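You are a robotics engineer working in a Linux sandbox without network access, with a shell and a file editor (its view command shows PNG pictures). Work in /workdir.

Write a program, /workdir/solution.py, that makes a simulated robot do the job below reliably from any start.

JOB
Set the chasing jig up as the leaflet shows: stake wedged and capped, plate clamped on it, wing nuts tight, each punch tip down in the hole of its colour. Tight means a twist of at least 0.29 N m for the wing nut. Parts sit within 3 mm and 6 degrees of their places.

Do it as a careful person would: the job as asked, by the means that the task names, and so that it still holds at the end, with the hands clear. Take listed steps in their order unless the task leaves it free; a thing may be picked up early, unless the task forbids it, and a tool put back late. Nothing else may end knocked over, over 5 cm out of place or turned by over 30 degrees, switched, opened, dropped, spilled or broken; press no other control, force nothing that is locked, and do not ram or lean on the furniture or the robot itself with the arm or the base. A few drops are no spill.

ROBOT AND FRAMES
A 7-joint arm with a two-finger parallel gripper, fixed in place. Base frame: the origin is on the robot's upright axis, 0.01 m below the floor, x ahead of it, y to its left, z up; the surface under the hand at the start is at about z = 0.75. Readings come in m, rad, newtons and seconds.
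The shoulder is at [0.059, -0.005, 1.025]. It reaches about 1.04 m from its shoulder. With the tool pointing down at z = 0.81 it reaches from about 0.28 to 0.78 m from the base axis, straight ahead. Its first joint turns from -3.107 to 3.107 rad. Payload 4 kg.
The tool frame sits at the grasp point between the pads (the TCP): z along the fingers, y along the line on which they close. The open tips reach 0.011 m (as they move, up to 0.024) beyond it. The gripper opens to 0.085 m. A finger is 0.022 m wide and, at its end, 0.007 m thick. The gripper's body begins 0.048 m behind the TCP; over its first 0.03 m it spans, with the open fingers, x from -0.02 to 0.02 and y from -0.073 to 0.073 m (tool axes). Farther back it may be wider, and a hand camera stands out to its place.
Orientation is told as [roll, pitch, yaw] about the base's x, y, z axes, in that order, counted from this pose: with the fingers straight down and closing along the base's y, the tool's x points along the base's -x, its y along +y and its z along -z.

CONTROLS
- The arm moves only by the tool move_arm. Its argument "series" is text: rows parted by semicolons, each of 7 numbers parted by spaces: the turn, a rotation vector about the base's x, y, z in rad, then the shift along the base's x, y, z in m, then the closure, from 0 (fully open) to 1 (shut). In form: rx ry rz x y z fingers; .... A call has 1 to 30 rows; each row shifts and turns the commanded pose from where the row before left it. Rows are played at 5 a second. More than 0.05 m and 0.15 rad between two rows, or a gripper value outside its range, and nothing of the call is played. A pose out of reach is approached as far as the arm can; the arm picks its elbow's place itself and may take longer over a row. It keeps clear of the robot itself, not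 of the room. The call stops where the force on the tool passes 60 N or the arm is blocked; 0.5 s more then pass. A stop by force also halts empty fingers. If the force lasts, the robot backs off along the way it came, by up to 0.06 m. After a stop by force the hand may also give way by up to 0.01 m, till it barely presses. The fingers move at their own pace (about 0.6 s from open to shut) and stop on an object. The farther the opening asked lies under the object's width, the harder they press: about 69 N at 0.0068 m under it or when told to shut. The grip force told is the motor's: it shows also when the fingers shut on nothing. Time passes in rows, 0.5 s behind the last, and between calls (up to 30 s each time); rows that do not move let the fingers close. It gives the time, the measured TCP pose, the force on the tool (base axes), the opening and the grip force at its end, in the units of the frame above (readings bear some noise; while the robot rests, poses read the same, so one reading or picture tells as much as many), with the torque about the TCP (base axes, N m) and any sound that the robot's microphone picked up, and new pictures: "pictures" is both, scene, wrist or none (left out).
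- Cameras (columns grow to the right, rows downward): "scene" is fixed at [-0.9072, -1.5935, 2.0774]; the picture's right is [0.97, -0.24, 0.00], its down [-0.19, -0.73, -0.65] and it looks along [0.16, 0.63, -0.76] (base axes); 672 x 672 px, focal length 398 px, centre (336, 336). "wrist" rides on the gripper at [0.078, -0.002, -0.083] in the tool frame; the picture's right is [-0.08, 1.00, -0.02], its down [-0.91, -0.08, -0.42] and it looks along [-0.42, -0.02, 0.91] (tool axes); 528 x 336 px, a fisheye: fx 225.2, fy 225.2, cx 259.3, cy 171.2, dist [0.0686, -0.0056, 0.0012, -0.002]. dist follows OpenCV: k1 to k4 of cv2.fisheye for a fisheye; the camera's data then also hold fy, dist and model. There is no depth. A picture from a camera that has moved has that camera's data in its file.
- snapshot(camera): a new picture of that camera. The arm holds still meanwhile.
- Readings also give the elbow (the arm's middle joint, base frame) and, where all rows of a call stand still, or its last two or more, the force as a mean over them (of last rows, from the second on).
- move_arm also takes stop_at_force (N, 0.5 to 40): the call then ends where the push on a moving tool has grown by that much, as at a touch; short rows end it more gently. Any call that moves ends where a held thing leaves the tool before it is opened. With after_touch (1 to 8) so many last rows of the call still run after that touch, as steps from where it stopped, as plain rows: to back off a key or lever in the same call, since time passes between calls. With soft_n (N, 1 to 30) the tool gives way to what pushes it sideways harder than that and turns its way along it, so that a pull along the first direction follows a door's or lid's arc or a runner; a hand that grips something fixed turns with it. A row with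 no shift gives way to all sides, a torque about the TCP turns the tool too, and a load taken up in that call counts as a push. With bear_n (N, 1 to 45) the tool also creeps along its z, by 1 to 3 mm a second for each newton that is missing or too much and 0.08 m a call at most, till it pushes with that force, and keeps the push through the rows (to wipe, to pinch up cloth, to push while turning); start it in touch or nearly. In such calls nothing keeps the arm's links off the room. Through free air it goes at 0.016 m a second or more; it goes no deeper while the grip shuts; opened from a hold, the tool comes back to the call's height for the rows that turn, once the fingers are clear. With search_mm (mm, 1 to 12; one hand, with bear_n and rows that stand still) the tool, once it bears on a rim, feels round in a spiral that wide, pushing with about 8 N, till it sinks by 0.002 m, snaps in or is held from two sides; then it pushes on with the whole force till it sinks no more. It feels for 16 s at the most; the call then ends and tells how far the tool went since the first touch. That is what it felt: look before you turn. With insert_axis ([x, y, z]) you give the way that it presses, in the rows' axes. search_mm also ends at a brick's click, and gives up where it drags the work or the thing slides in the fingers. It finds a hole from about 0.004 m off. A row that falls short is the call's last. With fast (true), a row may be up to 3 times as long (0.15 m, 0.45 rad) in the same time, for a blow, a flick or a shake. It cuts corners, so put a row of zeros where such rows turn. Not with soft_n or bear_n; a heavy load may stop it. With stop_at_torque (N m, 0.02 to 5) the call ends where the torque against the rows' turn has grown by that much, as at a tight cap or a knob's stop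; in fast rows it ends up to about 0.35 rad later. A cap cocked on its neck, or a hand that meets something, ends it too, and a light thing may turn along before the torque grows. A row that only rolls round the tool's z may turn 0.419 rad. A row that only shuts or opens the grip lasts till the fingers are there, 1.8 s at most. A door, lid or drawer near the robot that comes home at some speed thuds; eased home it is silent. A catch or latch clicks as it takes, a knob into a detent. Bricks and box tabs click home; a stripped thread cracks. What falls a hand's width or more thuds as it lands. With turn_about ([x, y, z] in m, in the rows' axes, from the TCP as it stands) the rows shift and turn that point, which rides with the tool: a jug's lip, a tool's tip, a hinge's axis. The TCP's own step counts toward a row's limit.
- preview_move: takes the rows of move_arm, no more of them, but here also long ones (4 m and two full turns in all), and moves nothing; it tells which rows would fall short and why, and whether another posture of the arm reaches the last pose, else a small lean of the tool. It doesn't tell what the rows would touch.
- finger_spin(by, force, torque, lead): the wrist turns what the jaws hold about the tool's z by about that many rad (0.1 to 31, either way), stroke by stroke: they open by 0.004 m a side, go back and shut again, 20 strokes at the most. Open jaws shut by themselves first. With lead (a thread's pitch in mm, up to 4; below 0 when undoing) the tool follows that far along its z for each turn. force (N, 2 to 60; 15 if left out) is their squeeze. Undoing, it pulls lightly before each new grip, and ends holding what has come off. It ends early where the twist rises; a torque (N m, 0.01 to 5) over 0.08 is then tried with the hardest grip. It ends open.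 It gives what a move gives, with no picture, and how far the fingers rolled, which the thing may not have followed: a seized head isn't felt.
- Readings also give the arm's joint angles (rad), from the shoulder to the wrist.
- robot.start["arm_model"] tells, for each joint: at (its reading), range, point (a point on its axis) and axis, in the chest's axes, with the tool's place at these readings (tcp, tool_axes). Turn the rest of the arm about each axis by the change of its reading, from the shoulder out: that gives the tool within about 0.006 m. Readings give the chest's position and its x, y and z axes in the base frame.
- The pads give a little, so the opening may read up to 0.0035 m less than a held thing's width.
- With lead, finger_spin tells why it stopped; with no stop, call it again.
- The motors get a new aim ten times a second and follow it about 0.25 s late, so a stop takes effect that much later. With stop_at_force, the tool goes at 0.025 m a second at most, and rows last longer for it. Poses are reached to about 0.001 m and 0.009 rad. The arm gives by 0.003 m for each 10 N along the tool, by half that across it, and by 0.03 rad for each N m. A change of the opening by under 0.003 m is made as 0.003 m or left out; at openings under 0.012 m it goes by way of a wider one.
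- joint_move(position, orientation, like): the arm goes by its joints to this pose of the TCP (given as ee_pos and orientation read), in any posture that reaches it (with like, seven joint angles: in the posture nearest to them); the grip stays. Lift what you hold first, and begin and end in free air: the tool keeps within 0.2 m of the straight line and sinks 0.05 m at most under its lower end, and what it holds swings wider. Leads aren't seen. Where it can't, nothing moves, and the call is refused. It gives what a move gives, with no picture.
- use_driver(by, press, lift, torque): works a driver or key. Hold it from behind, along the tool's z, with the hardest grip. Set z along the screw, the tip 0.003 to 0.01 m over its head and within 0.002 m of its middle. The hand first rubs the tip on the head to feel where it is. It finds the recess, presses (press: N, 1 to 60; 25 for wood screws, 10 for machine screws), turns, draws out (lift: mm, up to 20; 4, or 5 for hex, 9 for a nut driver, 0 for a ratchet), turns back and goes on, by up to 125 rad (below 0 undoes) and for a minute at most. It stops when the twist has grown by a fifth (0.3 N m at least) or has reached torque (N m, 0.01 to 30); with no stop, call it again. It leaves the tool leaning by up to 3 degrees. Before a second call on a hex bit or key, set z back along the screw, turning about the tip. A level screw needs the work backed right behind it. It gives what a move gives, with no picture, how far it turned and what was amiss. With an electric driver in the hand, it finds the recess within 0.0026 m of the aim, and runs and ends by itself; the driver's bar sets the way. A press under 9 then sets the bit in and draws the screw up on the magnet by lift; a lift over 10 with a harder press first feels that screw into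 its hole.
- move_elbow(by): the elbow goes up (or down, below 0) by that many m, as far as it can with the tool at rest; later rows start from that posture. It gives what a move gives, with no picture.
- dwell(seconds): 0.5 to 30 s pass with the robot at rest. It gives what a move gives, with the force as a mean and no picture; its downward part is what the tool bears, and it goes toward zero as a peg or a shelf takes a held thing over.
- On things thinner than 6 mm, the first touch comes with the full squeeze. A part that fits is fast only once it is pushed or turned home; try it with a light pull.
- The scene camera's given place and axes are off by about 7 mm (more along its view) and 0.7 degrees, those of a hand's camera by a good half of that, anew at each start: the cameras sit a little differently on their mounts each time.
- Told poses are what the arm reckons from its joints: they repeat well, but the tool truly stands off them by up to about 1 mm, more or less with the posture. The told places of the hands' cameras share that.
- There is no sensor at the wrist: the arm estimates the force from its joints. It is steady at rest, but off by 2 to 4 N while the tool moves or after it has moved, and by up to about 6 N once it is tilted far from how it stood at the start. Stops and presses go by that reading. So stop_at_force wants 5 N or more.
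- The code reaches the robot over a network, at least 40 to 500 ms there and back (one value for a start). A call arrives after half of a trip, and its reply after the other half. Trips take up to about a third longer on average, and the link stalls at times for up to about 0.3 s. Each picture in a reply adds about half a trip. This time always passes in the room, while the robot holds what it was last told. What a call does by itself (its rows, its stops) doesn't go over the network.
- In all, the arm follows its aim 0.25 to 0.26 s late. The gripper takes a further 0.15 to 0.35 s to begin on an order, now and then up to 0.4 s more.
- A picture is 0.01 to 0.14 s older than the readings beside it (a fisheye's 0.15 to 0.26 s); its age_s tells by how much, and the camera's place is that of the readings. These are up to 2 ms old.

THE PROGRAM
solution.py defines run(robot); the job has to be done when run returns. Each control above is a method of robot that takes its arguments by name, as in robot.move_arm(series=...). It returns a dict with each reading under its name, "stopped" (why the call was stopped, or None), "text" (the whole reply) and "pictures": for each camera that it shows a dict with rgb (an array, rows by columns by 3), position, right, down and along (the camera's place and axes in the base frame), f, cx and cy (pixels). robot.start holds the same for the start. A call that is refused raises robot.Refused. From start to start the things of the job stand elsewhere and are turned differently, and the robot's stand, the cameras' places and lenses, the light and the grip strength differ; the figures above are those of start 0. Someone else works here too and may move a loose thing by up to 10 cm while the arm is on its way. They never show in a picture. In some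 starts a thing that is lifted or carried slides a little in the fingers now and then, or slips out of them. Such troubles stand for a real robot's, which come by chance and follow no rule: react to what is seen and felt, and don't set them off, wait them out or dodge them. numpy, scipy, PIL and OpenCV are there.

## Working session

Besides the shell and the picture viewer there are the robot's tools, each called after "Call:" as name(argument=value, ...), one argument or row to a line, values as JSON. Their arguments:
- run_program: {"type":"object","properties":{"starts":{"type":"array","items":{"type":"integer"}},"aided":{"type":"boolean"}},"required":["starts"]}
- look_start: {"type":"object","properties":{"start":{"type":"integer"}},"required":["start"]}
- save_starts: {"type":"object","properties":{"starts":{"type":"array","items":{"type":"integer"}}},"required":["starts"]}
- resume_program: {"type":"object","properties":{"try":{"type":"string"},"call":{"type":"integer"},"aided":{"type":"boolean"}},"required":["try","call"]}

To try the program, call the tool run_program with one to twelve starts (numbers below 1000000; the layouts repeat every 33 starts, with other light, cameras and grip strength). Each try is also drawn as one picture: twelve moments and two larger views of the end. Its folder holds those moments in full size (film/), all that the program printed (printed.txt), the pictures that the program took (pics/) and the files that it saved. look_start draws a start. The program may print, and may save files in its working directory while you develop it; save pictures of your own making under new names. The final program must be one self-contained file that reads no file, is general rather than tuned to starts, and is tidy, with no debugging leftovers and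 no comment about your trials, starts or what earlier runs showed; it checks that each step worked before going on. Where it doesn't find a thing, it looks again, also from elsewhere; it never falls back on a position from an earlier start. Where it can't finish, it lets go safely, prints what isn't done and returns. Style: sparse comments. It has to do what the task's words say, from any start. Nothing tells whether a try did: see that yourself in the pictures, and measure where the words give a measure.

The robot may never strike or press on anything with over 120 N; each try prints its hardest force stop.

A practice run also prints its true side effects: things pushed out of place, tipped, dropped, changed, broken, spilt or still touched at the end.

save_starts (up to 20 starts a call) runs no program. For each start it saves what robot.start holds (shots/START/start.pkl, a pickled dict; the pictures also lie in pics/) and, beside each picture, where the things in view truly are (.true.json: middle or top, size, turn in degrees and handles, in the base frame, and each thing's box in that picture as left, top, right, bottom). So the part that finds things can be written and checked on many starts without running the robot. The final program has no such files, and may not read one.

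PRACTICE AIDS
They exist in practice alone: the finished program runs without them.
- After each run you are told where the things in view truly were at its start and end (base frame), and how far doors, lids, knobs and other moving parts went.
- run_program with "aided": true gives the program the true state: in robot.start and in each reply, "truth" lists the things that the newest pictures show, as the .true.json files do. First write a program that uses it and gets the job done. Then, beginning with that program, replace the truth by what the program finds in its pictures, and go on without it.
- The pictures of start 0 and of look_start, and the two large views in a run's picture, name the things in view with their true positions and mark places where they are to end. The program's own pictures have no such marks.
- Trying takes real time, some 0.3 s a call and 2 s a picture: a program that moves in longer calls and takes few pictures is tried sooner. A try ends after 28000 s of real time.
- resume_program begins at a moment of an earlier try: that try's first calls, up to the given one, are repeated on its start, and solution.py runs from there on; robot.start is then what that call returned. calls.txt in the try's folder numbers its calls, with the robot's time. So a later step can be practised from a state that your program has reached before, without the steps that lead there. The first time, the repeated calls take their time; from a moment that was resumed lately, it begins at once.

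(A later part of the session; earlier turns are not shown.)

```bash
cd /workdir && cat src/a_geom.py src/b_parts.py
```

```text
"""Sets up the chasing jig: stake, wedge, cap, plate, dogs, wing nuts, punches.

Everything is found with the wrist camera by fitting shape models to its pictures.
Lengths are in metres; shapes are written in millimetres at scale 1.
"""
import collections
import contextlib
import copy
import functools
import itertools

import cv2
import numpy as np
from scipy import ndimage
from scipy.optimize import linear_sum_assignment
from scipy.spatial import ConvexHull
from scipy.spatial.transform import Rotation

MM = 0.001
DEG = np.pi / 180
EX, EY, EZ = np.eye(3)
TOOL_DOWN = np.diag([-1.0, 1.0, -1.0])


# ---------------------------------------------------------------- poses

def rot(vector):
    return cv2.Rodrigues(np.asarray(vector, float))[0]


def rotvec(matrix):
    return Rotation.from_matrix(matrix[:3, :3]).as_rotvec()


def pose(p=(0, 0, 0), R=np.eye(3)):
    T = np.eye(4)
    T[:3, :3], T[:3, 3] = R, p
    return T


def flat(p, yaw=0.0):
    return pose(p, rot(EZ * yaw))


def inv(T):
    return pose(-T[:3, :3].T @ T[:3, 3], T[:3, :3].T)


def apply(T, points):
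    return np.asarray(points, float) @ T[:3, :3].T + T[:3, 3]


def shifted(T, by):
    return pose(T[:3, 3] + by, T[:3, :3])


def turned(T, vector, about):
    R = rot(vector)
    return pose(about + R @ (T[:3, 3] - about), R @ T[:3, :3])


def yaw_of(T):
    return np.arctan2(T[1, 0], T[0, 0])


def upright(T):
    return T[2, 2] > 0.9


def heading(angle):
    return np.array([np.cos(angle), np.sin(angle), 0.0])


def bearing(v):
    return np.arctan2(v[1], v[0])


def wrap(angle, period=2 * np.pi):
    return (angle + period / 2) % period - period / 2


def norm(v):
    return np.linalg.norm(v, axis=-1)


def unit(v):
    return v / (norm(v)[..., None] + 1e-12)


def hand(yaw, pitch=0.0, roll=0.0):
    """Tool axes with the camera looking along yaw; pitch swings the fingers that way."""
    return rot(EZ * yaw) @ rot(EX * roll) @ rot(-EY * pitch) @ TOOL_DOWN


# ---------------------------------------------------------------- shapes

def circle(radius, x=0.0, y=0.0, n=24):
    a = (np.arange(n) + 0.5) * 2 * np.pi / n
    return np.c_[np.cos(a), np.sin(a)] * radius / np.cos(np.pi / n) + [x, y]


def rect(x0, x1, y0, y1):
    return np.array([[x0, y0], [x1, y0], [x1, y1], [x0, y1]], float)


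def lifted(outline, z):
    return np.c_[outline, np.broadcast_to(z, len(outline))]


class Shape:
    """Convex solids, and points on their edges with the faces that meet there."""

    def __init__(self, step, mm):
        self.step, self.mm, self.rows, self.corners, self.planes = step, mm, [], [], []

    def edge(self, a, b, face1, face2, smooth=False):
        n = max(1, int(round(norm(b - a) / self.step)))
        for t in (np.arange(n) + 0.5) / n:
            self.rows.append(np.r_[(a + t * (b - a)) * self.mm, unit(b - a), face1, face2, smooth])

    def solid(self, corners):
        self.corners.append(corners * self.mm)
        self.planes.append(np.unique(ConvexHull(corners * self.mm).equations.round(7), axis=0))

    def prism(self, outline, z0, z1, T=np.eye(4), smooth=False, foot=True, top=True, hollow=False, taper=1.0):
        low, high = apply(T, lifted(outline * taper, z0)), apply(T, lifted(outline, z1))
        up = T[:3, 2]
        sides = unit(np.cross(low - np.roll(low, 1, axis=0), high - low))
        for i in range(len(low)):
            if top:
                self.edge(high[i - 1], high[i], sides[i], up, smooth)
            if foot:
                self.edge(low[i - 1], low[i], sides[i], -up, smooth)
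            self.edge(low[i - 1], high[i - 1], sides[i - 1], sides[i], smooth)
        if not hollow:
            self.solid(np.vstack([low, high]))

    def mark(self, outline, z, T=np.eye(4)):
        loop = apply(T, lifted(outline, z))
        for i in range(len(loop)):
            self.edge(loop[i - 1], loop[i], T[:3, 2], T[:3, 2])

    def belt(self, outline, z):
        loop = lifted(outline, z)
        for i in range(len(loop)):
            side = unit(np.cross(loop[i] - loop[i - 1], EZ))
            self.edge(loop[i - 1], loop[i], side, side)

    def finish(self):
        rows = np.array(self.rows)
        self.points, self.tangents, self.face1, self.face2 = np.split(rows[:, :12], 4, axis=1)
        self.smooth = rows[:, 12] > 0

    def contains(self, points):
        return np.any([(points @ planes[:, :3].T + planes[:, 3] < 0).all(axis=1) for planes in self.planes], axis=0)

    def hides(self, points, eye):
        hidden = np.zeros(len(points), bool)
        for planes in self.planes:
            depth = points @ planes[:, :3].T + planes[:, 3] + 0.2 * MM
            rate = (eye - points) @ planes[:, :3].T
            t = -depth / np.where(np.abs(rate) < 1e-12, 1e-12, rate)
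            enter = np.where(rate < 0, t, 0).max(axis=1)
            leave = np.where(rate >= 0, t, 1).min(axis=1)
            hidden |= enter < leave
        return hidden

    def visible(self, eye):
        to_eye = unit(eye - self.points)
        a, b = (to_eye * self.face1).sum(1), (to_eye * self.face2).sum(1)
        outline = a * b < 0
        index = np.flatnonzero(outline | (~self.smooth & (np.minimum(a, b) > 0.12)))
        index = index[~self.hides(self.points[index], eye)]
        return index, outline[index]


def finger_outlines(gap):
    """Outlines (y, z in mm, tool frame) and half widths of the links of one finger."""
    a = np.arctan2(37, 44) - np.arcsin((gap / MM / 2 - 5.7) / 57.5)
    c, s = np.cos(a), np.sin(a)
    y, tip = gap / MM / 2, 44 * c + 37 * s - 33
    ky, kz = 30.6 + 31.5 * c + 3.7 * s, -83.5 + 31.5 * s - 3.7 * c
    return [
        ([(y, tip), (y + 7.5, tip), (y + 7.5, tip - 38), (y, tip - 38)], 11),
        ([(y + 7, tip - 4), (y + 14, tip - 20), (y + 14, tip - 45), (y + 7, tip - 45)], 8),
        ([(y + 1, tip - 39), (y + 14, tip - 38), (y + 30, tip - 46), (ky + 7, kz + 3),
          (ky + 5, kz - 6), (30, -90), (7, -78)], 19.5),
    ]


def gripper_solids(gap):
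    solids = [np.array(list(itertools.product((-30, 30), (-38, 38), (-63, -75)))) * MM]
    for outline, half in finger_outlines(gap):
        for side in (-1, 1):
            solids.append(np.array([(x, side * y, z) for y, z in outline for x in (-half, half)]) * MM)
    return solids


# ---------------------------------------------------------------- models

ORIGIN = (0, 0, 0)
FRONT = pose(R=np.array([[0, 0, -1], [-1, 0, 0], [0, 1, 0]]))
SIDE = pose(R=rot(EX * np.pi / 2))
POSTS = [flat(ORIGIN, k * 120 * DEG) for k in range(3)]
HOLES = [(-50.6 + 44.7 * k, -158.3) for k in range(4)]
BOARD_TOP, BLOCK_TOP, RACK_TOP, POST_TOP, STUD_TOP = 23.1, 82.4, 71.9, 131.1, 154.5
BLOCK, STUD, SLOT_FLOOR = 38.9, 95.3, 44


def draw_jig(shape):
    shape.prism(rect(-96.7, 134.8, -184.1, 130.1), 0, BOARD_TOP)
    shape.prism(rect(-BLOCK, BLOCK, -BLOCK, BLOCK), BOARD_TOP, BLOCK_TOP)
    shape.mark(rect(-9.8, 9.8, -11.8, 11.8), BLOCK_TOP)
    shape.mark(rect(-6.2, 6.2, SLOT_FLOOR, 60.4), BLOCK, FRONT)
    post = np.array([(82.2, BOARD_TOP), (118.1, BOARD_TOP), (118.1, POST_TOP), (84.6, POST_TOP), (82.2, 126)])
    for T in POSTS:
        shape.prism(post, -12.3, 12.3, T @ SIDE)
        shape.prism(circle(3.1, STUD, n=12), POST_TOP, STUD_TOP, T, smooth=True, foot=False)
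    shape.prism(rect(-69.4, 102.7, -175.5, -141.1), BOARD_TOP, RACK_TOP)
    for x, y in HOLES:
        shape.mark(circle(14.2, x, y, 16), RACK_TOP)
        shape.mark(circle(6.8, x, y, 12), RACK_TOP)
    for x, y in rect(-83, 121, -170, 116):
        shape.solid(np.vstack([lifted(circle(9, x, y, 6), z) for z in (BOARD_TOP, BOARD_TOP + 7)]))


def draw_stake(shape):
    shape.prism(circle(24, n=36), 50.4, 73.2, smooth=True)
    shape.prism(rect(-9.8, 9.8, -11.6, 11.6), 0, 50.4, top=False)
    for yaw in (0, np.pi):
        shape.mark(rect(-6.5, 6.5, 10.8, 29.2), 9.8, flat(ORIGIN, yaw) @ FRONT)


def draw_wedge(shape):
    shape.prism(np.array([(-60.5, 0), (60.5, 0), (60.5, 9.8), (-60.5, 19.2)]), -5.8, 5.8, SIDE)


def draw_cap(shape):
    shape.prism(circle(28.2, n=48), 0, 16.3, smooth=True)


def draw_plate(shape):
    shape.prism(circle(79.2, n=64), 17, 18.4, smooth=True, hollow=True)
    floor, rim = circle(51, n=12), circle(78, n=12)
    shape.solid(np.vstack([lifted(floor, z) for z in (0, 1.4)]))
    for i in range(12):
        shape.solid(np.vstack([lifted(ring[[i - 1, i]], z + dz) for ring, z in ((floor, 0), (rim, 17)) for dz in (0, 1.3)]))


def draw_dog(shape):
    half = [(-25.7, 4.6), (-15.3, 10.5), (22.9, 10.5)]
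    shape.prism(np.array([(x, -y) for x, y in half] + half[::-1]), 0, 9.8)
    shape.mark(circle(4.2, n=14), 9.8)
    shape.mark(circle(2.6, 15.3, n=10), 9.8)


def draw_nut(shape):
    shape.prism(circle(7.4), 0, 10.6, smooth=True)
    shape.mark(circle(7.4), 10.6)
    shape.mark(circle(3.3, n=14), 10.6)
    wing = np.array([(6.8, 2.8), (13, 5.5), (18.4, 10.2), (19.2, 14), (18.7, 18.3), (16, 19.8), (11.8, 19), (6.8, 10.6)])
    for yaw in (0, np.pi):
        shape.prism(wing, -1.7, 1.7, flat(ORIGIN, yaw) @ FRONT, smooth=True)


def draw_punch(shape):
    shape.prism(circle(5.9), 0, 24, smooth=True, top=False, taper=0.25)
    shape.prism(circle(5.9), 24, 94.2, smooth=True, foot=False)
    for z in (24, 65.5, 88.5):
        shape.belt(circle(6.1), z)


def draw_stand(shape):
    shape.prism(rect(-89.5, 89.5, -29, 29), 0, 50.5)


def draw_keeper(shape):
    shape.prism(rect(-38.5, 38.5, -38.5, 38.5), 0, 38)


class Kind:
    """A kind of thing. A rest is a tilt and a spin that it can lie at, and the turn after which it looks the same."""

    def __init__(self, name, count, draw, step, rests):
        self.name, self.count, self.draw, self.step, self.angles = name, count, draw, step, np.array(rests) * DEG

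    def resize(self, scale):
        self.mm = scale * MM
        self.shape = Shape(self.step, self.mm)
        self.draw(self.shape)
        self.shape.finish()
        self.corners = np.vstack(self.shape.corners)
        self.hull = np.vstack([self.corners, self.shape.points[::3]])
        self.middle = (self.corners.min(axis=0) + self.corners.max(axis=0)) / 2
        self.radius = norm(self.corners - self.middle).max()
        self.rests = [(resting(self, rot(EY * tilt) @ rot(EZ * spin)), period) for tilt, spin, period in self.angles]


def resting(kind, R, spot=ORIGIN):
    """The pose of a thing with these axes that touches the level of a spot, with its middle above it."""
    return pose(spot - np.r_[(R @ kind.middle)[:2], (kind.corners @ R[2]).min()], R)


JIG = Kind("jig", 1, draw_jig, 6, [])
STAKE = Kind("stake", 1, draw_stake, 2, [(0, 0, 0), (74.3, 0, 360), (76.2, 90, 360), (79, 40, 360), (79, -40, 360),
                                         (90, 0, 360), (90, 60, 360), (90, -60, 360), (180, 0, 90)])
WEDGE = Kind("wedge", 1, draw_wedge, 3, [(0, 0, 360), (90, 90, 360)])
CAP = Kind("cap", 1, draw_cap, 3, [(0, 0, 0)])
PLATE = Kind("plate", 1, draw_plate, 6, [(0, 0, 0)])
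DOG = Kind("dog", 3, draw_dog, 2, [(0, 0, 360), (90, 90, 360)])
NUT = Kind("wing nut", 3, draw_nut, 1.5, [(0, 0, 180), (90, 0, 360), (90, 17, 360), (90, -17, 360),
                                          (121, 0, 360), (180, 0, 180)])
PUNCH = Kind("punch", 4, draw_punch, 2, [(90, 0, 360)])
STAND = Kind("punch stand", 1, draw_stand, 6, [(0, 0, 180)])
KEEPER = Kind("keeper", 1, draw_keeper, 6, [(0, 0, 90), (90, 0, 180)])
KINDS = [JIG, STAKE, WEDGE, CAP, PLATE, DOG, NUT, PUNCH, STAND, KEEPER]


class Thing:
    def __init__(self, kind, T):
        self.kind, self.T, self.moves, self.hole = kind, T, 0, None

    @property
    def middle(self):
        return apply(self.T, self.kind.middle)

    @property
    def floor(self):
        return apply(self.T, self.kind.corners)[:, 2].min()

    @property
    def spot(self):
        return np.r_[self.middle[:2], self.floor]


def solids_of(things, level=0.0):
    """The corners of those solids of some things that reach above a level."""
    solids = [apply(thing.T, corners) for thing in things for corners in thing.kind.shape.corners]
    return [solid for solid in solids if solid[:, 2].max() > level]


def unhidden(things):
    """A test for which points an eye sees past these things."""
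    def keep(points, eye):
        seen = np.ones(len(points), bool)
        for thing in things:
            back = inv(thing.T)
            seen &= ~thing.kind.shape.hides(apply(back, points), apply(back, eye))
        return seen
    return keep
```

```bash
cd /workdir && cat src/c_pictures.py src/d_see.py
```

```text
# ---------------------------------------------------------------- pictures

def sample(image, uv):
    """Bilinear samples of an image at an array of pixel positions."""
    spots = uv.reshape(-1, 2).astype(np.float32)
    grid = np.vstack([spots, np.zeros((1024 - len(spots) % 1024, 2), np.float32)]).reshape(-1, 1024, 2)
    values = cv2.remap(image, grid, None, cv2.INTER_LINEAR)
    return values.reshape(-1, *image.shape[2:])[:len(spots)].reshape(uv.shape[:-1] + image.shape[2:])


def disc(radius):
    return cv2.getStructuringElement(cv2.MORPH_ELLIPSE, (2 * radius + 1,) * 2)


def chroma(rgb):
    """Log ratios red/green and blue/green."""
    logs = np.log(np.asarray(rgb, np.float32) + 4)
    return logs[..., ::2] - logs[..., 1:2]


def edge_field(rgb):
    """Per pixel, the direction of the edge as a doubled angle from the first axis; clear edges have length 1."""
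    image = cv2.GaussianBlur(np.dstack([np.log(rgb[..., 1] + 4), 2 * chroma(rgb)]), (0, 0), 0.7)
    dx, dy = np.gradient(image, axis=(0, 1))
    tensor = np.dstack([(dy * dy - dx * dx).sum(2), (-2 * dx * dy).sum(2), (dx * dx + dy * dy).sum(2)])
    tensor = cv2.GaussianBlur(tensor, (0, 0), 0.7)
    return tensor[..., :2] / (tensor[..., 2:] + 0.003)


class Optics:
    """What all views share: the correction (shift, turn) of the camera's told place, and the table top's chroma."""

    def __init__(self):
        self.mount, self.green = np.zeros(6), np.zeros(2)


class View:
    """A picture of the wrist camera."""

    def __init__(self, picture, tool, gap, optics):
        u, _, vt = np.linalg.svd(np.array([picture["right"], picture["down"], picture["along"]]).T)
        self.told = pose(picture["position"], u @ vt)
        self.tool, self.gap, self.optics = tool, gap, optics
        self.focal = np.array([picture["f"], picture["fy"]])
        self.centre = np.array([picture["cx"], picture["cy"]]) - 0.5
        self.lens = np.r_[np.asarray(picture["dist"])[::-1], 1.0]
        self.rgb = np.asarray(picture["rgb"], np.float32)

    def camera(self, mount=None):
        mount = self.optics.mount if mount is None else mount
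        return self.told @ pose(mount[:3], rot(mount[3:6]))

    @property
    def eye(self):
        return self.camera()[:3, 3]

    def project(self, points, mount=None):
        q = apply(inv(self.camera(mount)), points)
        r = np.hypot(q[..., 0], q[..., 1]) + 1e-12
        angle = np.minimum(np.arctan2(r, q[..., 2]), 1.5)
        return q[..., :2] * (angle * np.polyval(self.lens, angle ** 2) / r)[..., None] * self.focal + self.centre

    def rays(self, uv):
        m = (np.asarray(uv, float) - self.centre) / self.focal
        angle = radius = np.minimum(norm(m), 1.45)
        for _ in range(8):
            angle = radius / np.polyval(self.lens, angle ** 2)
        local = np.concatenate([unit(m) * np.sin(angle)[..., None], np.cos(angle)[..., None]], axis=-1)
        return local @ self.camera()[:3, :3].T

    def on_level(self, uv, z):
        rays, eye = self.rays(uv), self.eye
        return eye + rays * ((z - eye[2]) / np.minimum(rays[..., 2], -1e-3))[..., None]

    def cover(self, solids, grow=0):
        """Mask of the pixels that these convex solids cover."""
        mask = np.zeros(self.rgb.shape[:2], np.uint8)
        camera = self.camera()
        steps = np.linspace(0, 1, 8, endpoint=False)[:, None]
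        for corners in solids:
            q = apply(inv(camera), corners)
            if q[:, 2].max() < 0.01:
                continue
            q[:, 2] = np.maximum(q[:, 2], 0.003)
            rim = q[cv2.convexHull((q[:, :2] / q[:, 2:]).astype(np.float32), returnPoints=False)[:, 0]]
            loop = rim[:, None] + steps * (np.roll(rim, -1, axis=0) - rim)[:, None]
            uv = self.project(apply(camera, loop.reshape(-1, 3)))
            cv2.fillPoly(mask, [np.round(uv * 8).astype(np.int32)], 1, shift=3)
        if grow:
            mask = cv2.dilate(mask, disc(grow))
        return mask > 0

    def clear(self):
        rows, cols = np.indices(self.rgb.shape[:2])
        clear = np.hypot(cols - self.centre[0], rows - self.centre[1]) < 254
        clear[:2] = clear[-2:] = clear[:, :2] = clear[:, -2:] = False
        fingers = [apply(self.tool, s) for s in gripper_solids(self.gap)]
        return (clear & ~self.cover(fingers, 3 if self.optics.mount.any() else 16)).astype(np.float32)

    def edges(self):
        return edge_field(self.rgb)

    def table_colour(self):
        """The chroma of the greenest of the large even areas."""
        rgb = cv2.blur(self.rgb, (5, 5))
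        colours = chroma(rgb[(self.clear > 0) & (rgb.max(axis=2) < 200)])[::7]
        colour = np.median(colours[colours[:, 0] < np.percentile(colours[:, 0], 12)], axis=0)
        for _ in range(5):
            colour = np.average(colours, axis=0, weights=(norm(colours - colour) < 0.07) + 1e-9)
        return colour

    def oddness(self):
        """How unlike the table top each pixel is; the top itself stays under about 1."""
        rgb = cv2.GaussianBlur(self.rgb, (0, 0), 0.8)
        tint, light = norm(chroma(rgb) - self.optics.green), np.log(rgb[..., 1] + 4)
        plain = (tint < 0.07) * self.clear + np.float32(1e-4)
        usual = cv2.blur(light * plain, (41, 41)) / cv2.blur(plain, (41, 41))
        return np.minimum(np.hypot(tint / 0.08, (light - usual) / 0.4) + (rgb.min(axis=2) > 210), 4).astype(np.float32)

    def foreign(self, uv):
        return np.clip(sample(self.oddness, uv) - 0.75, 0, 1)

    def trace(self, shape, T, keep=None, mount=None):
        """A shape's visible edge points: their indices, which are outline, their pixels and directions."""
        eye = self.camera(mount)[:3, 3]
        index, outline = shape.visible(apply(np.linalg.inv(T), eye))
        points = apply(T, shape.points[index])
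        uv = self.project(points, mount)
        along = unit(self.project(apply(T, shape.points[index] + shape.tangents[index] * 1e-4), mount) - uv)
        use = (sample(self.clear, uv) > 0.99) & (keep(points, eye) if keep else True)
        return index[use], outline[use], uv[use], along[use]

    def find_edges(self, uv, along, reach):
        """For model edge pixels: the picture's edge nearby, its normal and a weight."""
        normal = along[:, ::-1] * [1, -1]
        offsets = np.arange(-reach - 1, reach + 1.01, 0.5)
        spots = uv[:, None] + offsets[:, None] * normal[:, None]
        profile = sum(sample(self.rgb, spots + k * along[:, None]) for k in (-1, 0, 1)) / 3
        slope = norm(ndimage.gaussian_filter1d(profile, 1.3, axis=1, order=1, mode="nearest")) * 2
        left, middle, right = slope[:, :-2], slope[:, 1:-1], slope[:, 2:]
        offsets = offsets[1:-1]
        merit = np.sqrt(middle) * ((middle >= left) & (middle > right)) * np.exp(-(offsets / reach) ** 2)
        best = np.arange(len(uv)), merit.argmax(axis=1)
        bend = np.minimum(left[best] - 2 * middle[best] + right[best], -1e-6)
        offset = offsets[best[1]] + np.clip(0.25 * (left[best] - right[best]) / bend, -0.5, 0.5)
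        weight = np.clip((middle[best] - 2) / 8, 0, 1) * (merit[best] > 0)
        found = uv + offset[:, None] * normal
        return found, normal, weight * (sample(self.clear, found) > 0.99)


class Fit:
    """Robust least squares of a shape's edges against the edges in some views.

    `place(x)` gives the shape's pose for parameters x, and `spread` how far each is expected to lie
    from its first value. With `calibrate`, the last six parameters are the camera mount.
    """

    def __init__(self, shape, views, place, first, spread, reaches, keep=None, calibrate=False):
        def errors(x):
            T, mount = place(x), x[-6:] if calibrate else None
            return np.concatenate([((view.project(apply(T, points), mount) - found) * normal).sum(1)
                                   for view, points, found, normal, _ in matches])

        first, spread = np.array(first, float), np.array(spread, float)
        self.x, self.quality = first, 0.0
        for reach in reaches:
            matches = []
            for view in views:
                index, _, uv, along = view.trace(shape, place(self.x), keep, self.x[-6:] if calibrate else None)
                if len(index) > 5:
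                    matches.append((view, shape.points[index], *view.find_edges(uv, along, reach)))
            if not matches:
                break
            strength, misfit = np.concatenate([m[4] for m in matches]), errors(self.x)
            J = np.array([errors(self.x + d) - misfit for d in np.diag(spread * 1e-4)]).T * 1e4
            step = np.zeros(len(first))
            for tolerance in np.array([1.0, 0.5, 0.3, 0.25]) * reach:
                weight = strength / (1 + ((misfit + J @ step) / tolerance) ** 2) ** 2
                H = J.T @ (J * weight[:, None]) + np.eye(len(first))
                step = -np.linalg.solve(H, J.T @ (weight * misfit) + (self.x - first) / spread)
            self.x = self.x + step * spread
            self.quality = np.mean((np.abs(misfit + J @ step) < 0.8) & (strength > 0.1))
        self.T = place(self.x)


def imprint(shape, T, view, keep):
    """A copy of a shape whose edge points lie exactly where a view shows them."""
    index, _, uv, along = view.trace(shape, T, keep)
    found, _, weight = view.find_edges(uv, along, 2.5)
    index, found, shape = index[weight > 0.3], found[weight > 0.3], copy.deepcopy(shape)
    distances = norm(apply(T, shape.points[index]) - view.eye)
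    shape.points[index] = apply(inv(T), view.eye + view.rays(found) * distances[:, None])
    return shape


def agreement(shape, T, views, keep=None):
    """How well the views show a shape: edge support, contrast with the table top, and warmth of its colour."""
    support, weights, contrast, warmth = [], [], [], []
    for view in views:
        index, outline, uv, along = view.trace(shape, T, keep)
        angle = 2 * np.arctan2(along[:, 0], along[:, 1])
        support.extend((sample(view.edges, uv) * np.c_[np.cos(angle), np.sin(angle)]).sum(1))
        weights.extend(np.where(outline, 1, 0.4))
        normal = along[:, ::-1] * [1, -1]
        bulge = view.project(apply(T, shape.points[index] + (shape.face1 + shape.face2)[index] * 1e-4)) - uv
        out = (2.5 * normal * np.sign((bulge * normal).sum(1))[:, None])[outline]
        contrast.extend(view.foreign(uv[outline] - out) - view.foreign(uv[outline] + 1.4 * out))
        warmth.extend(chroma(sample(view.rgb, uv[outline] - out)) - view.optics.green)
    if len(contrast) < 10:
        return 0.0, 0.0, np.zeros(2)
    return np.average(support, weights=weights), np.mean(contrast), np.median(warmth, axis=0)


# ---------------------------------------------------------------- finding things

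CELL = 2 * MM
# How far the height, roll and tilt of a lying thing may be off its rest.
ROLLING = {NUT: (1e-4, 0.03, 1e-6), STAKE: (3e-4, 0.3, 0.01)}


def level_grid(centre, half, cell):
    steps = np.arange(-round(half / cell), round(half / cell) + 1) * cell
    return centre + steps[:, None, None] * EX + steps[None, :, None] * EY


def peaks(score, size, floor):
    spots = np.argwhere((score == ndimage.maximum_filter(score, size)) & (score > floor))
    return spots[np.argsort(-score[tuple(spots.T)])]


def fill(image, corners, value):
    """Paints the hull of some (row, column) positions."""
    cv2.fillConvexPoly(image, cv2.convexHull(np.round(corners[:, 1::-1] * 16).astype(np.int32)), value, shift=4)


def sized_pose(x):
    return flat(x[:3], x[3]) @ np.diag([x[4], x[4], x[4], 1])


def jig_guesses(view, table):
    """Jig poses (x, y, z, yaw, scale) that put the rack on four dark holes in a row."""
    grid = level_grid(np.r_[view.eye[:2], table + RACK_TOP * MM], 0.42, 1.5 * MM)
    uv = view.project(grid)
    light = np.log(cv2.GaussianBlur(sample(view.rgb, uv).max(axis=2), (0, 0), 1.2) + 10)
    around = [np.roll(light, step, (0, 1)) for step in np.round(circle(7, n=10)).astype(int)]
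    score = (np.min(around, axis=0) - light) * (sample(view.clear, uv) > 0.99)
    holes = grid[tuple(peaks(score, 13, 0.25)[:25].T)]
    for a, b in itertools.permutations(holes, 2):
        scale = norm(b - a) / ((HOLES[3][0] - HOLES[0][0]) * MM)
        if 0.8 < scale < 1.3 and all(norm(holes - a - (b - a) * t).min() < 0.005 for t in (1 / 3, 2 / 3)):
            T = flat(a, bearing(b - a))
            yield np.r_[apply(T, -np.r_[HOLES[0], RACK_TOP] * MM * scale), yaw_of(T), scale]


def features(view, uv):
    return np.dstack([edge_field(sample(view.rgb, uv)), view.foreign(uv)])


def top_view(views, grid, solids, layers=features):
    """Layers on a level grid, blended from the views past some solids, and how well each cell was seen."""
    total, weights = np.zeros(grid.shape, np.float32), np.zeros(grid.shape[:2], np.float32)
    for view in views:
        reach = 1.3 * (view.eye[2] - grid[0, 0, 2])
        rows = np.flatnonzero(np.abs(grid[:, 0, 0] - view.eye[0]) < reach)
        cols = np.flatnonzero(np.abs(grid[0, :, 1] - view.eye[1]) < reach)
        if min(len(rows), len(cols)) < 5:
            continue
        near = np.s_[rows[0]:rows[-1] + 1, cols[0]:cols[-1] + 1]
        uv, rays = view.project(grid[near]), view.eye - grid[near]
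        weight = sample(view.clear * ~view.cover(solids, 1), uv) * (0.3 / norm(rays)) ** 4 * unit(rays)[..., 2] ** 6
        total[near] += weight[..., None] * layers(view, uv)
        weights[near] += weight
    return total / (weights[..., None] + 1e-3), weights


def template(kind, T, size):
    """What `top_view` would show of a thing near the origin."""
    index, _ = kind.shape.visible(apply(inv(T), 2 * EZ))
    spots = np.round(apply(T, kind.shape.points[index])[:, :2] / CELL).astype(int) + size
    angles = 2 * bearing(T[:3, :3] @ kind.shape.tangents[index].T)
    image = np.zeros((2 * size + 1, 2 * size + 1, 3), np.float32)
    np.add.at(image, tuple(spots.T), np.c_[np.cos(angles), np.sin(angles), 0 * angles] / len(index))
    inside = np.zeros(image.shape[:2], np.uint8)
    for corners in kind.shape.corners:
        fill(inside, apply(T, corners) / CELL + size, 1)
    ring = cv2.dilate(inside, disc(3)) - inside
    image[..., 2] = (inside / inside.sum() - ring / ring.sum()) / 2
    return image


def guesses(kind, views, centre, half, known, allowed, count):
    """Likely poses of a thing that rests at the height of `centre`: for each way it can lie, a few spots and turns."""
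    size = int(kind.radius / CELL) + 5
    grid, solids = level_grid(centre, half + size * CELL, CELL), solids_of(known, centre[2] + MM)
    for rest, period in kind.rests:
        index, _ = kind.shape.visible(apply(inv(rest), 2 * EZ))
        seen, _ = top_view(views, grid + EZ * np.median(apply(rest, kind.shape.points[index])[:, 2]), solids)
        yaws = np.linspace(0, period, int(period * min(size / 3, 10)) + 1, endpoint=False)
        patterns = [template(kind, flat(ORIGIN, yaw) @ rest, size) for yaw in yaws]
        spots = peaks(functools.reduce(np.maximum, (cv2.matchTemplate(seen, p, cv2.TM_CCORR) for p in patterns)), size, 0.28)
        for i, j in np.maximum(spots[allowed(grid[tuple(spots.T + size)])][:count] - 5, 0):
            window = seen[i:i + 2 * size + 11, j:j + 2 * size + 11]
            scores = np.array([cv2.matchTemplate(window, p, cv2.TM_CCORR) for p in patterns])
            floor = 0.8 * scores.max()
            while scores.max() > floor:
                k, di, dj = np.unravel_index(scores.argmax(), scores.shape)
                scores[abs(wrap(yaws - yaws[k], period or 1)) < 35 * DEG] = 0
                yield flat(grid[i + di + size, j + dj + size], yaws[k]) @ rest


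def settle(kind, T, views, keep, reaches=(5, 3, 2, 2)):
    """The best fitting pose near T. A thing keeps its height and tilt, unless it lies on a round side."""
    def place(x):
        return shifted(turned(T @ flat(ORIGIN, x[3]), np.cross(EZ, T[:3, 2]) * x[4] + EZ * x[5], middle), x[:3])

    middle = apply(T, kind.middle)
    play = ROLLING[kind] if kind in ROLLING and abs(T[2, 2]) < 0.4 else (1e-4, 1e-6, 1e-6)
    return Fit(kind.shape, views, place, np.zeros(6), [0.005, 0.005, *play, 0.2], reaches, keep).T


def settle_freely(kind, T, views, keep):
    def place(x):
        return shifted(turned(T, x[3:], apply(T, kind.middle)), x[:3])

    return Fit(kind.shape, views, place, np.zeros(6), [0.01] * 3 + [0.2] * 3, (14, 10, 7, 5, 3, 2), keep).T


def best_views(views, point, count=3):
    clear = [view for view in views if sample(view.clear, view.project(point[None]))[0] > 0.99]
    return sorted(clear, key=lambda view: norm(view.eye - point))[:count]
```

```bash
cd /workdir && cat src/e_arm.py src/f_bench.py
```

```text
# ---------------------------------------------------------------- arm

SHOULDER = np.array([0.06, 0.0, 1.025])
UPPER_ARM, FOREARM, WRIST = 0.4208, 0.3143, 0.3095
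OPEN = 0.085


class Trouble(Exception):
    """A step did not work."""


class Gone(Trouble):
    """A thing is not where it was."""

    def __init__(self, thing):
        super().__init__(f"the {thing.kind.name} is not where it was")
        self.thing = thing


def wrist_of(T):
    return T[:3, 3] - T[:3, 2] * WRIST - SHOULDER


def overreach(T):
    """How far the wrist is beyond the distance at which the shoulder still lifts with ease."""
    return max(0.0, norm(wrist_of(T)[:2]) - 0.63)


def wrist_turn(T):
    """Roughly the angle of the last joint."""
    return wrap(bearing(T[:3, 1]) - bearing(T[:3, 3]) + np.pi / 2)


def angle_about(a, b, axis):
    return np.arctan2((np.cross(a, b) * axis).sum(-1), (a * b).sum(-1))


def postures(T):
    """Strain and joint angles for a tool pose, at each swivel of the elbow. From 100 on it can't be taken."""
    w, z = wrist_of(T), T[:3, 2]
    d, swivel, side = norm(w), np.arange(-48, 49, 6) * DEG, unit(np.cross(EZ, w))
    lift = np.arccos(np.clip((UPPER_ARM ** 2 + d ** 2 - FOREARM ** 2) / (2 * UPPER_ARM * d), -1, 0.999))
    out = np.cos(swivel)[:, None] * np.cross(w / d, side) + np.sin(swivel)[:, None] * side
    upper = np.cos(lift) * w / d + np.sin(lift) * out
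    fore = unit(w - upper * UPPER_ARM)
    ahead = np.where(upper[:, :2] @ w[:2] < 0, -1, 1)
    axis2, axis4, axis6 = unit(np.cross(EZ, upper)) * ahead[:, None], unit(np.cross(upper, fore)), unit(np.cross(fore, z))
    q = np.c_[bearing(upper.T * ahead), ahead * np.arccos(upper[:, 2]), -angle_about(axis2, axis4, upper),
              angle_about(upper, fore, axis4), -angle_about(axis4, axis6, fore), angle_about(fore, z, axis6),
              -angle_about(axis6, -T[:3, 1], z)]
    near = np.c_[(q[:, 5] - 1.7) / 0.27, (0.6 - q[:, 5]) / 0.3, (np.abs(q[:, 6]) - 2.55) / 0.4,
                 (np.abs(q[:, 4]) - 1.5) / 0.7, (np.abs(q[:, 0]) - 1.45) / 0.4]
    beyond = (near.max(axis=1) > 1) | (not 0.262 < d < 0.728 or norm(w[:2]) < 0.2)
    return swivel ** 2 * 2 + (np.maximum(near, 0) ** 2).sum(1) + max(0, (d - 0.68) / 0.05) ** 2 + 100 * beyond, q


def strain(T):
    least = postures(T)[0].min()
    return least if least < 100 else np.inf


def posture(T, *later):
    """Joint angles for a pose, with the elbow where it also suits the poses that follow."""
    strains, joints = postures(T)
    return joints[np.argmin(strains + sum(postures(other)[0] for other in later))]


def posture_like(T, joints):
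    return min(postures(T)[1], key=lambda q: norm(q - joints))


def tool_at(q):
    T = pose(SHOULDER)
    for turn, bend, length in ((q[0], q[1], UPPER_ARM), (-q[2], q[3], FOREARM), (-q[4], q[5], WRIST)):
        T = T @ pose(R=rot(EZ * turn) @ rot(EY * bend)) @ pose(EZ * length)
    return T @ flat(ORIGIN, np.pi - q[6])


def level_way(a, b):
    """Postures between two others that keep the tool on an even arc round the base, as far as the joints allow."""
    start, end = tool_at(a)[:3, 3], tool_at(b)[:3, 3]
    turn = EZ * wrap(bearing(end) - bearing(start))
    for t in (0.25, 0.5, 0.75):
        q = a + t * (b - a)
        T = pose(rot(turn * t) @ (start + t * (rot(-turn) @ end - start)), tool_at(q)[:3, :3])
        near = [other for cost, other in zip(*postures(T)) if cost < 100 and norm(other - q) < 1]
        yield min(near, key=lambda other: norm(other - q), default=q)


def raised(T, height):
    """The pose lifted to at least a height, and drawn in as far as the reach then demands."""
    limit, T = max(0.71, norm(wrist_of(T))), shifted(T, EZ * max(0.0, height - T[2, 3]))
    w = wrist_of(T)
    return shifted(T, heading(bearing(w)) * min(0.0, np.sqrt(max(limit ** 2 - w[2] ** 2, 0.0)) - norm(w[:2])))


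def above(T, height):
    """The pose lifted to a height, or as near to it as the arm can still hold the tool that way."""
    lifts = (raised(T, z) for z in np.arange(height, T[2, 3], -0.02))
    return next((high for high in lifts if np.isfinite(strain(high))), T)


def between(A, B, step=0.045, turn=0.14):
    shift, vector = B[:3, 3] - A[:3, 3], rotvec(B[:3, :3] @ A[:3, :3].T)
    n = int(max(1, np.ceil(norm(shift) / step), np.ceil(norm(vector) / turn)))
    return [pose(A[:3, 3] + shift * t, rot(vector * t) @ A[:3, :3]) for t in np.arange(1, n + 1) / n]


def series(start, poses, closure):
    rows = []
    for A, B in zip([start] + poses, poses):
        row = np.r_[rotvec(B[:3, :3] @ A[:3, :3].T), B[:3, 3] - A[:3, 3], closure]
        rows.append(" ".join(f"{v:.6f}" for v in row))
    return "; ".join(rows)


class Arm:
    """The robot's controls, worked with absolute poses. `aim` follows the commanded pose."""

    def __init__(self, robot):
        self.robot, self.closure, self.optics = robot, 0.0, Optics()
        self.note(robot.start)
        self.aim = self.tool

    def note(self, reply):
        self.reply = reply
        self.tool = pose(reply["ee_pos"], Rotation.from_euler("xyz", reply["orientation"]).as_matrix() @ TOOL_DOWN)
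        self.gap, self.torque, self.joints = reply["finger_gap"], reply["torque"][2], np.array(reply["joint angles"])
        self.force = np.array(reply["ft_force"])  #D
        return reply

    def play(self, poses, turn=0.148, **options):
        """Moves through the poses; False where it was stopped or fell short."""
        poses = [T for A, B in zip([self.aim] + poses, poses) for T in between(A, B, 0.049, turn)]
        for i in range(0, len(poses), 30):
            part = poses[i:i + 30]
            reply = self.note(self.robot.move_arm(series=series(self.aim, part, self.closure), **options))
            if reply["stopped"] or "out of reach" in reply["text"]:
                self.aim = self.tool
                return False
            self.aim = self.tool if "bear_n" in options else part[-1]
        return True

    def line(self, T, step=0.045, **options):
        if overreach(self.aim) and T[2, 3] > self.aim[2, 3]:
            step = min(step, 0.006)
        return np.allclose(self.aim, T, atol=1e-5) or self.play(between(self.aim, T, step), **options)

    def move(self, by, step=0.02, **options):
        return self.line(shifted(self.aim, by), step, **options)

    def twist(self, angle, rise=0.0, **options):
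        """Rolls the downward tool about its own axis, anticlockwise as seen from above."""
        parts = np.linspace(0, 1, int(abs(angle) / 0.4) + 2)[1:]
        return self.play([self.aim @ flat(-EZ * rise * t, -angle * t) for t in parts], 0.41, **options)

    def settle(self, T):
        """In free air: a fine move from the measured pose, in the whole steps that the arm can make."""
        shift = np.round((T - self.tool)[:3, 3] / MM) * MM
        turn = np.round(rotvec(T[:3, :3] @ self.tool[:3, :3].T) / (0.5 * DEG)) * 0.5 * DEG
        self.aim = self.tool
        if shift.any() or turn.any():
            self.line(shifted(turned(self.tool, turn, self.tool[:3, 3]), shift), 0.01)

    def press(self, goal, way, force, past=0.004, step=0.003):
        """Advances along a way until a little past the goal or until it is held up; gives what is left to go."""
        left = (goal - self.tool)[:3, 3] @ way
        for _ in range(4):
            free = self.move(way * max(0, (goal - self.aim)[:3, 3] @ way + past), step, stop_at_force=force)
            before, left = left, (goal - self.tool)[:3, 3] @ way
            if free or left < 0.001 or before - left < 0.001:
                break
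        return left

    def joint_move(self, T, joints):
        """Gives the reply, or None where the move is refused."""
        angles = Rotation.from_matrix(T[:3, :3] @ TOOL_DOWN).as_euler("xyz")
        with contextlib.suppress(self.robot.Refused):
            self.note(self.robot.joint_move(position=T[:3, 3].tolist(), orientation=angles.tolist(), like=joints.tolist()))
            self.aim = self.tool if self.reply["stopped"] else T
            return self.reply

    def swing(self, joints, T=None):
        """Goes by the joints to a posture, or to the pose T in nearly that posture; at close quarters it feels its way."""
        stops = np.linspace(self.joints, joints, int(abs(joints - self.joints)[:4].max() / 0.9) + 2)
        for a, b in zip(stops, stops[1:]):
            goal = T if T is not None and np.allclose(b, joints) else tool_at(b)
            rows = [*map(tool_at, np.linspace(a, b, 31)[1:-1]), goal]
            while rows and not self.joint_move(goal, b):
                log('REFUSED', len(rows), a.round(2), b.round(2))  #D
                if not self.play(rows[:10], stop_at_force=15):
                    return False
                del rows[:10]
            if self.reply["stopped"]:
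                return False
        return True

    def jaws(self, gap):
        closure = float(np.clip(1 - gap / OPEN, 0, 1))
        if closure != self.closure:
            self.closure = closure
            self.play([self.aim])

    def view(self):
        return View(self.reply["pictures"]["wrist"], self.tool, self.gap, self.optics)

    def look(self):
        self.play([self.aim], pictures="wrist")
        return self.view()


# ---------------------------------------------------------------- the bench

WALL, EASEL, ALIKE = 1.0, 0.34, 0.6
SLOTS = (-64.5, -21.5, 21.5, 64.5)


def opened(mask, radius):
    return cv2.morphologyEx(mask.astype(np.uint8), cv2.MORPH_OPEN, disc(int(radius / CELL))) > 0


def colour_at(points, views, keep):
    """The chroma of the more strongly coloured of the looks that the views had at some points."""
    colours = []
    for view in views:
        uv = view.project(points)
        seen = keep(points, view.eye) & (sample(view.clear, uv) > 0.99)
        if seen.mean() > 0.5:
            colours.append(np.median(chroma(sample(view.rgb, uv[seen])), axis=0) - view.optics.green)
    return np.median(sorted(colours, key=norm)[len(colours) // 2:], axis=0) if colours else np.zeros(2)


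def band_colour(punch, views, keep):
    points = apply(punch.T, np.outer([68, 71, 74], EZ) * PUNCH.mm)
    return colour_at(points, [view for view in views if abs(unit(view.eye - points[2]) @ punch.T[:3, 2]) < 0.92], keep)


def rating(thing, views, keep):
    """From about 0.7 up, the views show the thing there."""
    support, contrast, colour = agreement(thing.kind.shape, thing.T, views, keep)
    if thing.kind is PUNCH:
        band = norm(band_colour(thing, views, keep))
        return support + np.clip(band - 0.35, -0.3, 0.3) * (band > 0 or not upright(thing.T))
    warmth = colour[0] - colour[1]
    off_colour = {STAKE: warmth - 0.25, DOG: warmth - 0.2, CAP: 0.4 - warmth}.get(thing.kind, 0)
    return support + contrast / 2 - np.clip(3 * off_colour, 0, 0.6)


def refined(kind, poses, views, keep):
    """The rating of the thing that fits best near one of some guessed poses, and that thing."""
    things = [Thing(kind, settle(kind, T, views, keep)) for T in poses]
    return max(((rating(thing, views, keep), thing) for thing in things), key=lambda pair: pair[0])


def propped(thing, views, keep):
    """The rating of the thing that fits best near a guessed one if it may tilt any way, and that thing."""
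    kind, tilts = thing.kind, lifted(np.vstack([[0, 0], circle(0.15, n=4), circle(0.4, n=6)]), 0)
    starts = [resting(kind, rot(tilt) @ thing.T[:3, :3], thing.spot) for tilt in tilts]
    return refined(kind, [settle_freely(kind, T, views, keep) for T in starts], views, keep)


def has_room(thing, others):
    """Whether a thing could be there without sharing its place with another."""
    points = apply(thing.T, thing.kind.shape.points * 0.8 + thing.kind.middle * 0.2)
    return not any(other.kind.shape.contains(apply(inv(other.T), points)).mean() > 0.03 for other in others)


class Bench:
    """What is known of the table: the jig with the parts on it, loose things, and the heights of all else."""

    def __init__(self, jig, views):
        self.jig, self.z = jig, jig[2, 3]
        self.grid = level_grid(jig[:3, 3], 0.85, CELL)
        self.placed, self.loose = [Thing(JIG, jig)], []
        rings = [apply(jig, lifted(circle(10.5, x, y, 8), RACK_TOP) * JIG.mm) for x, y in HOLES]
        self.ring_colours = unit(np.array([colour_at(ring, views, unhidden(self.placed)) for ring in rings]))
        self.chart(views)

    def others(self, thing=None):
        return [other for other in self.placed + self.loose if other is not thing]

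    def file(self, thing, among):
        """Lists a thing among the placed or the loose ones."""
        for things in (self.placed, self.loose):
            things[:] = [other for other in things if other is not thing]
        among.append(thing)

    def cells(self, points):
        return (points[..., :2] - self.grid[0, 0, :2]) / CELL

    def at(self, image, points):
        i, j = np.clip(np.round(self.cells(points)).astype(int), 0, len(image) - 1).T
        return image[i, j]

    def chart(self, views, afresh=True):
        """Maps the table top. Beyond it stands a wall, what is broad slopes like the leaflet, and the rest is low."""
        odd, weight = top_view(views, self.grid, solids_of(self.others()), lambda view, uv: sample(view.oddness, uv)[..., None])
        covered = cv2.dilate(self.relief(self.others()), disc(4)) > self.z
        odd = self.odd = np.fmin(np.select([covered, weight > 0.004], [0, odd[..., 0]], np.nan), np.nan if afresh else self.odd)
        plain = opened(odd < 1.1, 0.016) | covered
        labels, _ = ndimage.label(plain | (norm(self.grid - apply(self.jig, EX * 0.1)) < 0.34))
        top = np.argwhere(plain & (labels == self.at(labels, self.jig[:3, 3])))
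        corners = cv2.boxPoints(cv2.minAreaRect(top.astype(np.float32)))
        self.table, aisle = np.zeros((2, *odd.shape), np.uint8)
        fill(self.table, corners, 1)
        fill(aisle, np.vstack([corners, corners - self.jig[:2, 0] / CELL]), 1)
        odd = np.where(self.table, odd, 0)
        beyond = (ndimage.distance_transform_edt(aisle == 0) * CELL > 0.07) & (norm(self.grid[..., :2]) > 0.6)
        broad, low = opened(~opened(odd < 1.1, 0.008), 0.05), opened(odd > 2.5, 0.012)
        self.bulky = opened(low, 0.02) | broad | beyond
        self.clutter = np.float32(self.z + np.select([beyond, broad, low], [WALL, self.ramp(broad), 0.05]))

    def ramp(self, area):
        """Heights that rise from the front edge of an area behind the jig, more steeply than the leaflet does."""
        back, side, _ = np.moveaxis(apply(inv(self.jig), self.grid), 2, 0)
        lanes, area = ((side - side.min()) / 0.01).astype(int), area & (back > 0.17)
        front = np.ones(lanes.max() + 1)
        np.minimum.at(front, lanes[area], back[area])
        depth = back - ndimage.minimum_filter(front, 13)[lanes]
        return np.where(depth < 0, 0.1, np.minimum(0.006 + 2 * depth, EASEL))

    def relief(self, things):
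        heights = np.zeros(self.grid.shape[:2], np.float32)
        for solid in sorted(solids_of(things), key=lambda solid: solid[:, 2].max()):
            fill(heights, self.cells(solid), solid[:, 2].max())
        return heights

    def likeness(self, punch, views):
        """How like the colour of each hole's ring a punch's band is, from -1 to 1; zeros where no band shows."""
        colour = band_colour(punch, views, unhidden(self.others(punch)))
        return self.ring_colours @ unit(colour) * (norm(colour) > 0.45)

    def match_punches(self, views):
        """Shares the free holes out among the loose punches, and counts those that got one."""
        punches = [thing for thing in self.loose if thing.kind is PUNCH]
        free = [all(thing.hole != hole for thing in self.placed) for hole in range(len(HOLES))]
        rows = [self.likeness(punch, best_views(views, punch.middle, 8)) * free for punch in punches]
        table = np.reshape(rows, (-1, len(HOLES)))
        holes = {i: hole for i, hole in zip(*linear_sum_assignment(-table.clip(0))) if table[i, hole] > ALIKE}
        for i, punch in enumerate(punches):
            punch.hole = holes.get(i)
        return len(holes)

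    def find(self, kind, views, centre, half, area, count, known):
        """Ratings and things of a kind that may lie in an area near a point; what is mostly hidden counts for little."""
        keep = unhidden(known)
        for T in guesses(kind, views, centre, half, known, functools.partial(self.at, area), count):
            near = best_views(views, apply(T, kind.middle))
            score, thing = refined(kind, [T], near, keep)
            shown = max((keep(apply(thing.T, kind.hull), view.eye).mean() for view in near), default=0)
            yield score - 2 * max(0, 0.55 - shown), thing

    def may_lean(self, thing, known):
        heights = cv2.dilate(np.maximum(self.clutter, self.relief(known)), disc(2))
        return self.at(heights, apply(thing.T, thing.kind.hull)).max() - 0.004 > thing.floor > self.z - 0.004

    def sightings(self, thing, views, centre, reach, least):
        """Where a thing may be near a point, the likeliest first: on any level patch or, given views enough, leaning."""
        def ranked():
            return sorted(((score + 0.2 * (seen.floor > self.z + 0.008 and thing.kind is not PUNCH), seen)
                           for score, seen in found), key=lambda pair: -pair[0])

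        known, found = self.others(thing), []
        relief, near = np.maximum(self.relief(known), self.z), norm(self.grid[..., :2] - centre[:2]) < reach
        for z in np.unique(relief[near]):
            if (opened(relief == z, 0.014) & near).any():
                found += self.find(thing.kind, views, np.r_[centre[:2], z], reach, (relief == z) & near, 3, known)
        for guess in [thing] + [seen for _, seen in ranked()[:4]]:
            if len(views) > 2 and self.may_lean(guess, known):
                score, seen = propped(guess, views, unhidden(known))
                log('  propped', round(score, 2), describe(seen), round((seen.floor - self.z) / MM), self.may_lean(seen, known), has_room(seen, known), terr(seen))  #D
                found += [(score - 0.12, seen)] * bool(self.may_lean(seen, known))
        found = [(score, seen) for score, seen in ranked() if score > least and has_room(seen, known)]
        for score, seen in found[:1]: log('sighted', thing.kind.name, reach, round(score, 2), describe(seen), round((seen.floor - self.z) / MM), terr(seen))  #D
        return [seen for _, seen in found]

    def take_stock(self, views, least):
        """Finds the things on the table, the large ones first; those seen before make up the number."""
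        wanted = {kind: kind.count - sum(thing.kind is kind for thing in self.placed) for kind in KINDS}
        earlier, self.loose, left = self.loose, [], dict(wanted)
        for group in ((PLATE, STAND, KEEPER), (CAP, STAKE), (WEDGE, DOG, NUT), (PUNCH,)):
            self.chart(views)
            area = cv2.dilate(self.table, np.ones((121, 121))) if PLATE in group else self.table
            area = (area > 0) & (self.relief(self.others()) < self.z) & ~(self.bulky & (NUT in group or PUNCH in group))
            found = [pair for kind in group if left[kind] > 0
                     for pair in self.find(kind, views, self.jig[:3, 3], 0.7, area, left[kind] + 4, self.others())]
            found += [(least + 0.001, thing) for thing in earlier if thing.kind in group]
            for score, thing in sorted(found, key=lambda pair: -pair[0]):
                if score > least and left[thing.kind] > 0 and has_room(thing, self.others()):
                    left[thing.kind] -= 1
                    self.loose.append(thing)
                    thing.score = score  #D
                    if thing.kind is STAND:
                        self.loose += [Thing(PUNCH, thing.T @ pose(np.array([x, 0, 6]) * STAND.mm)) for x in SLOTS]
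            left[PUNCH] = wanted[PUNCH] - self.match_punches(views)
        self.chart(views)
```

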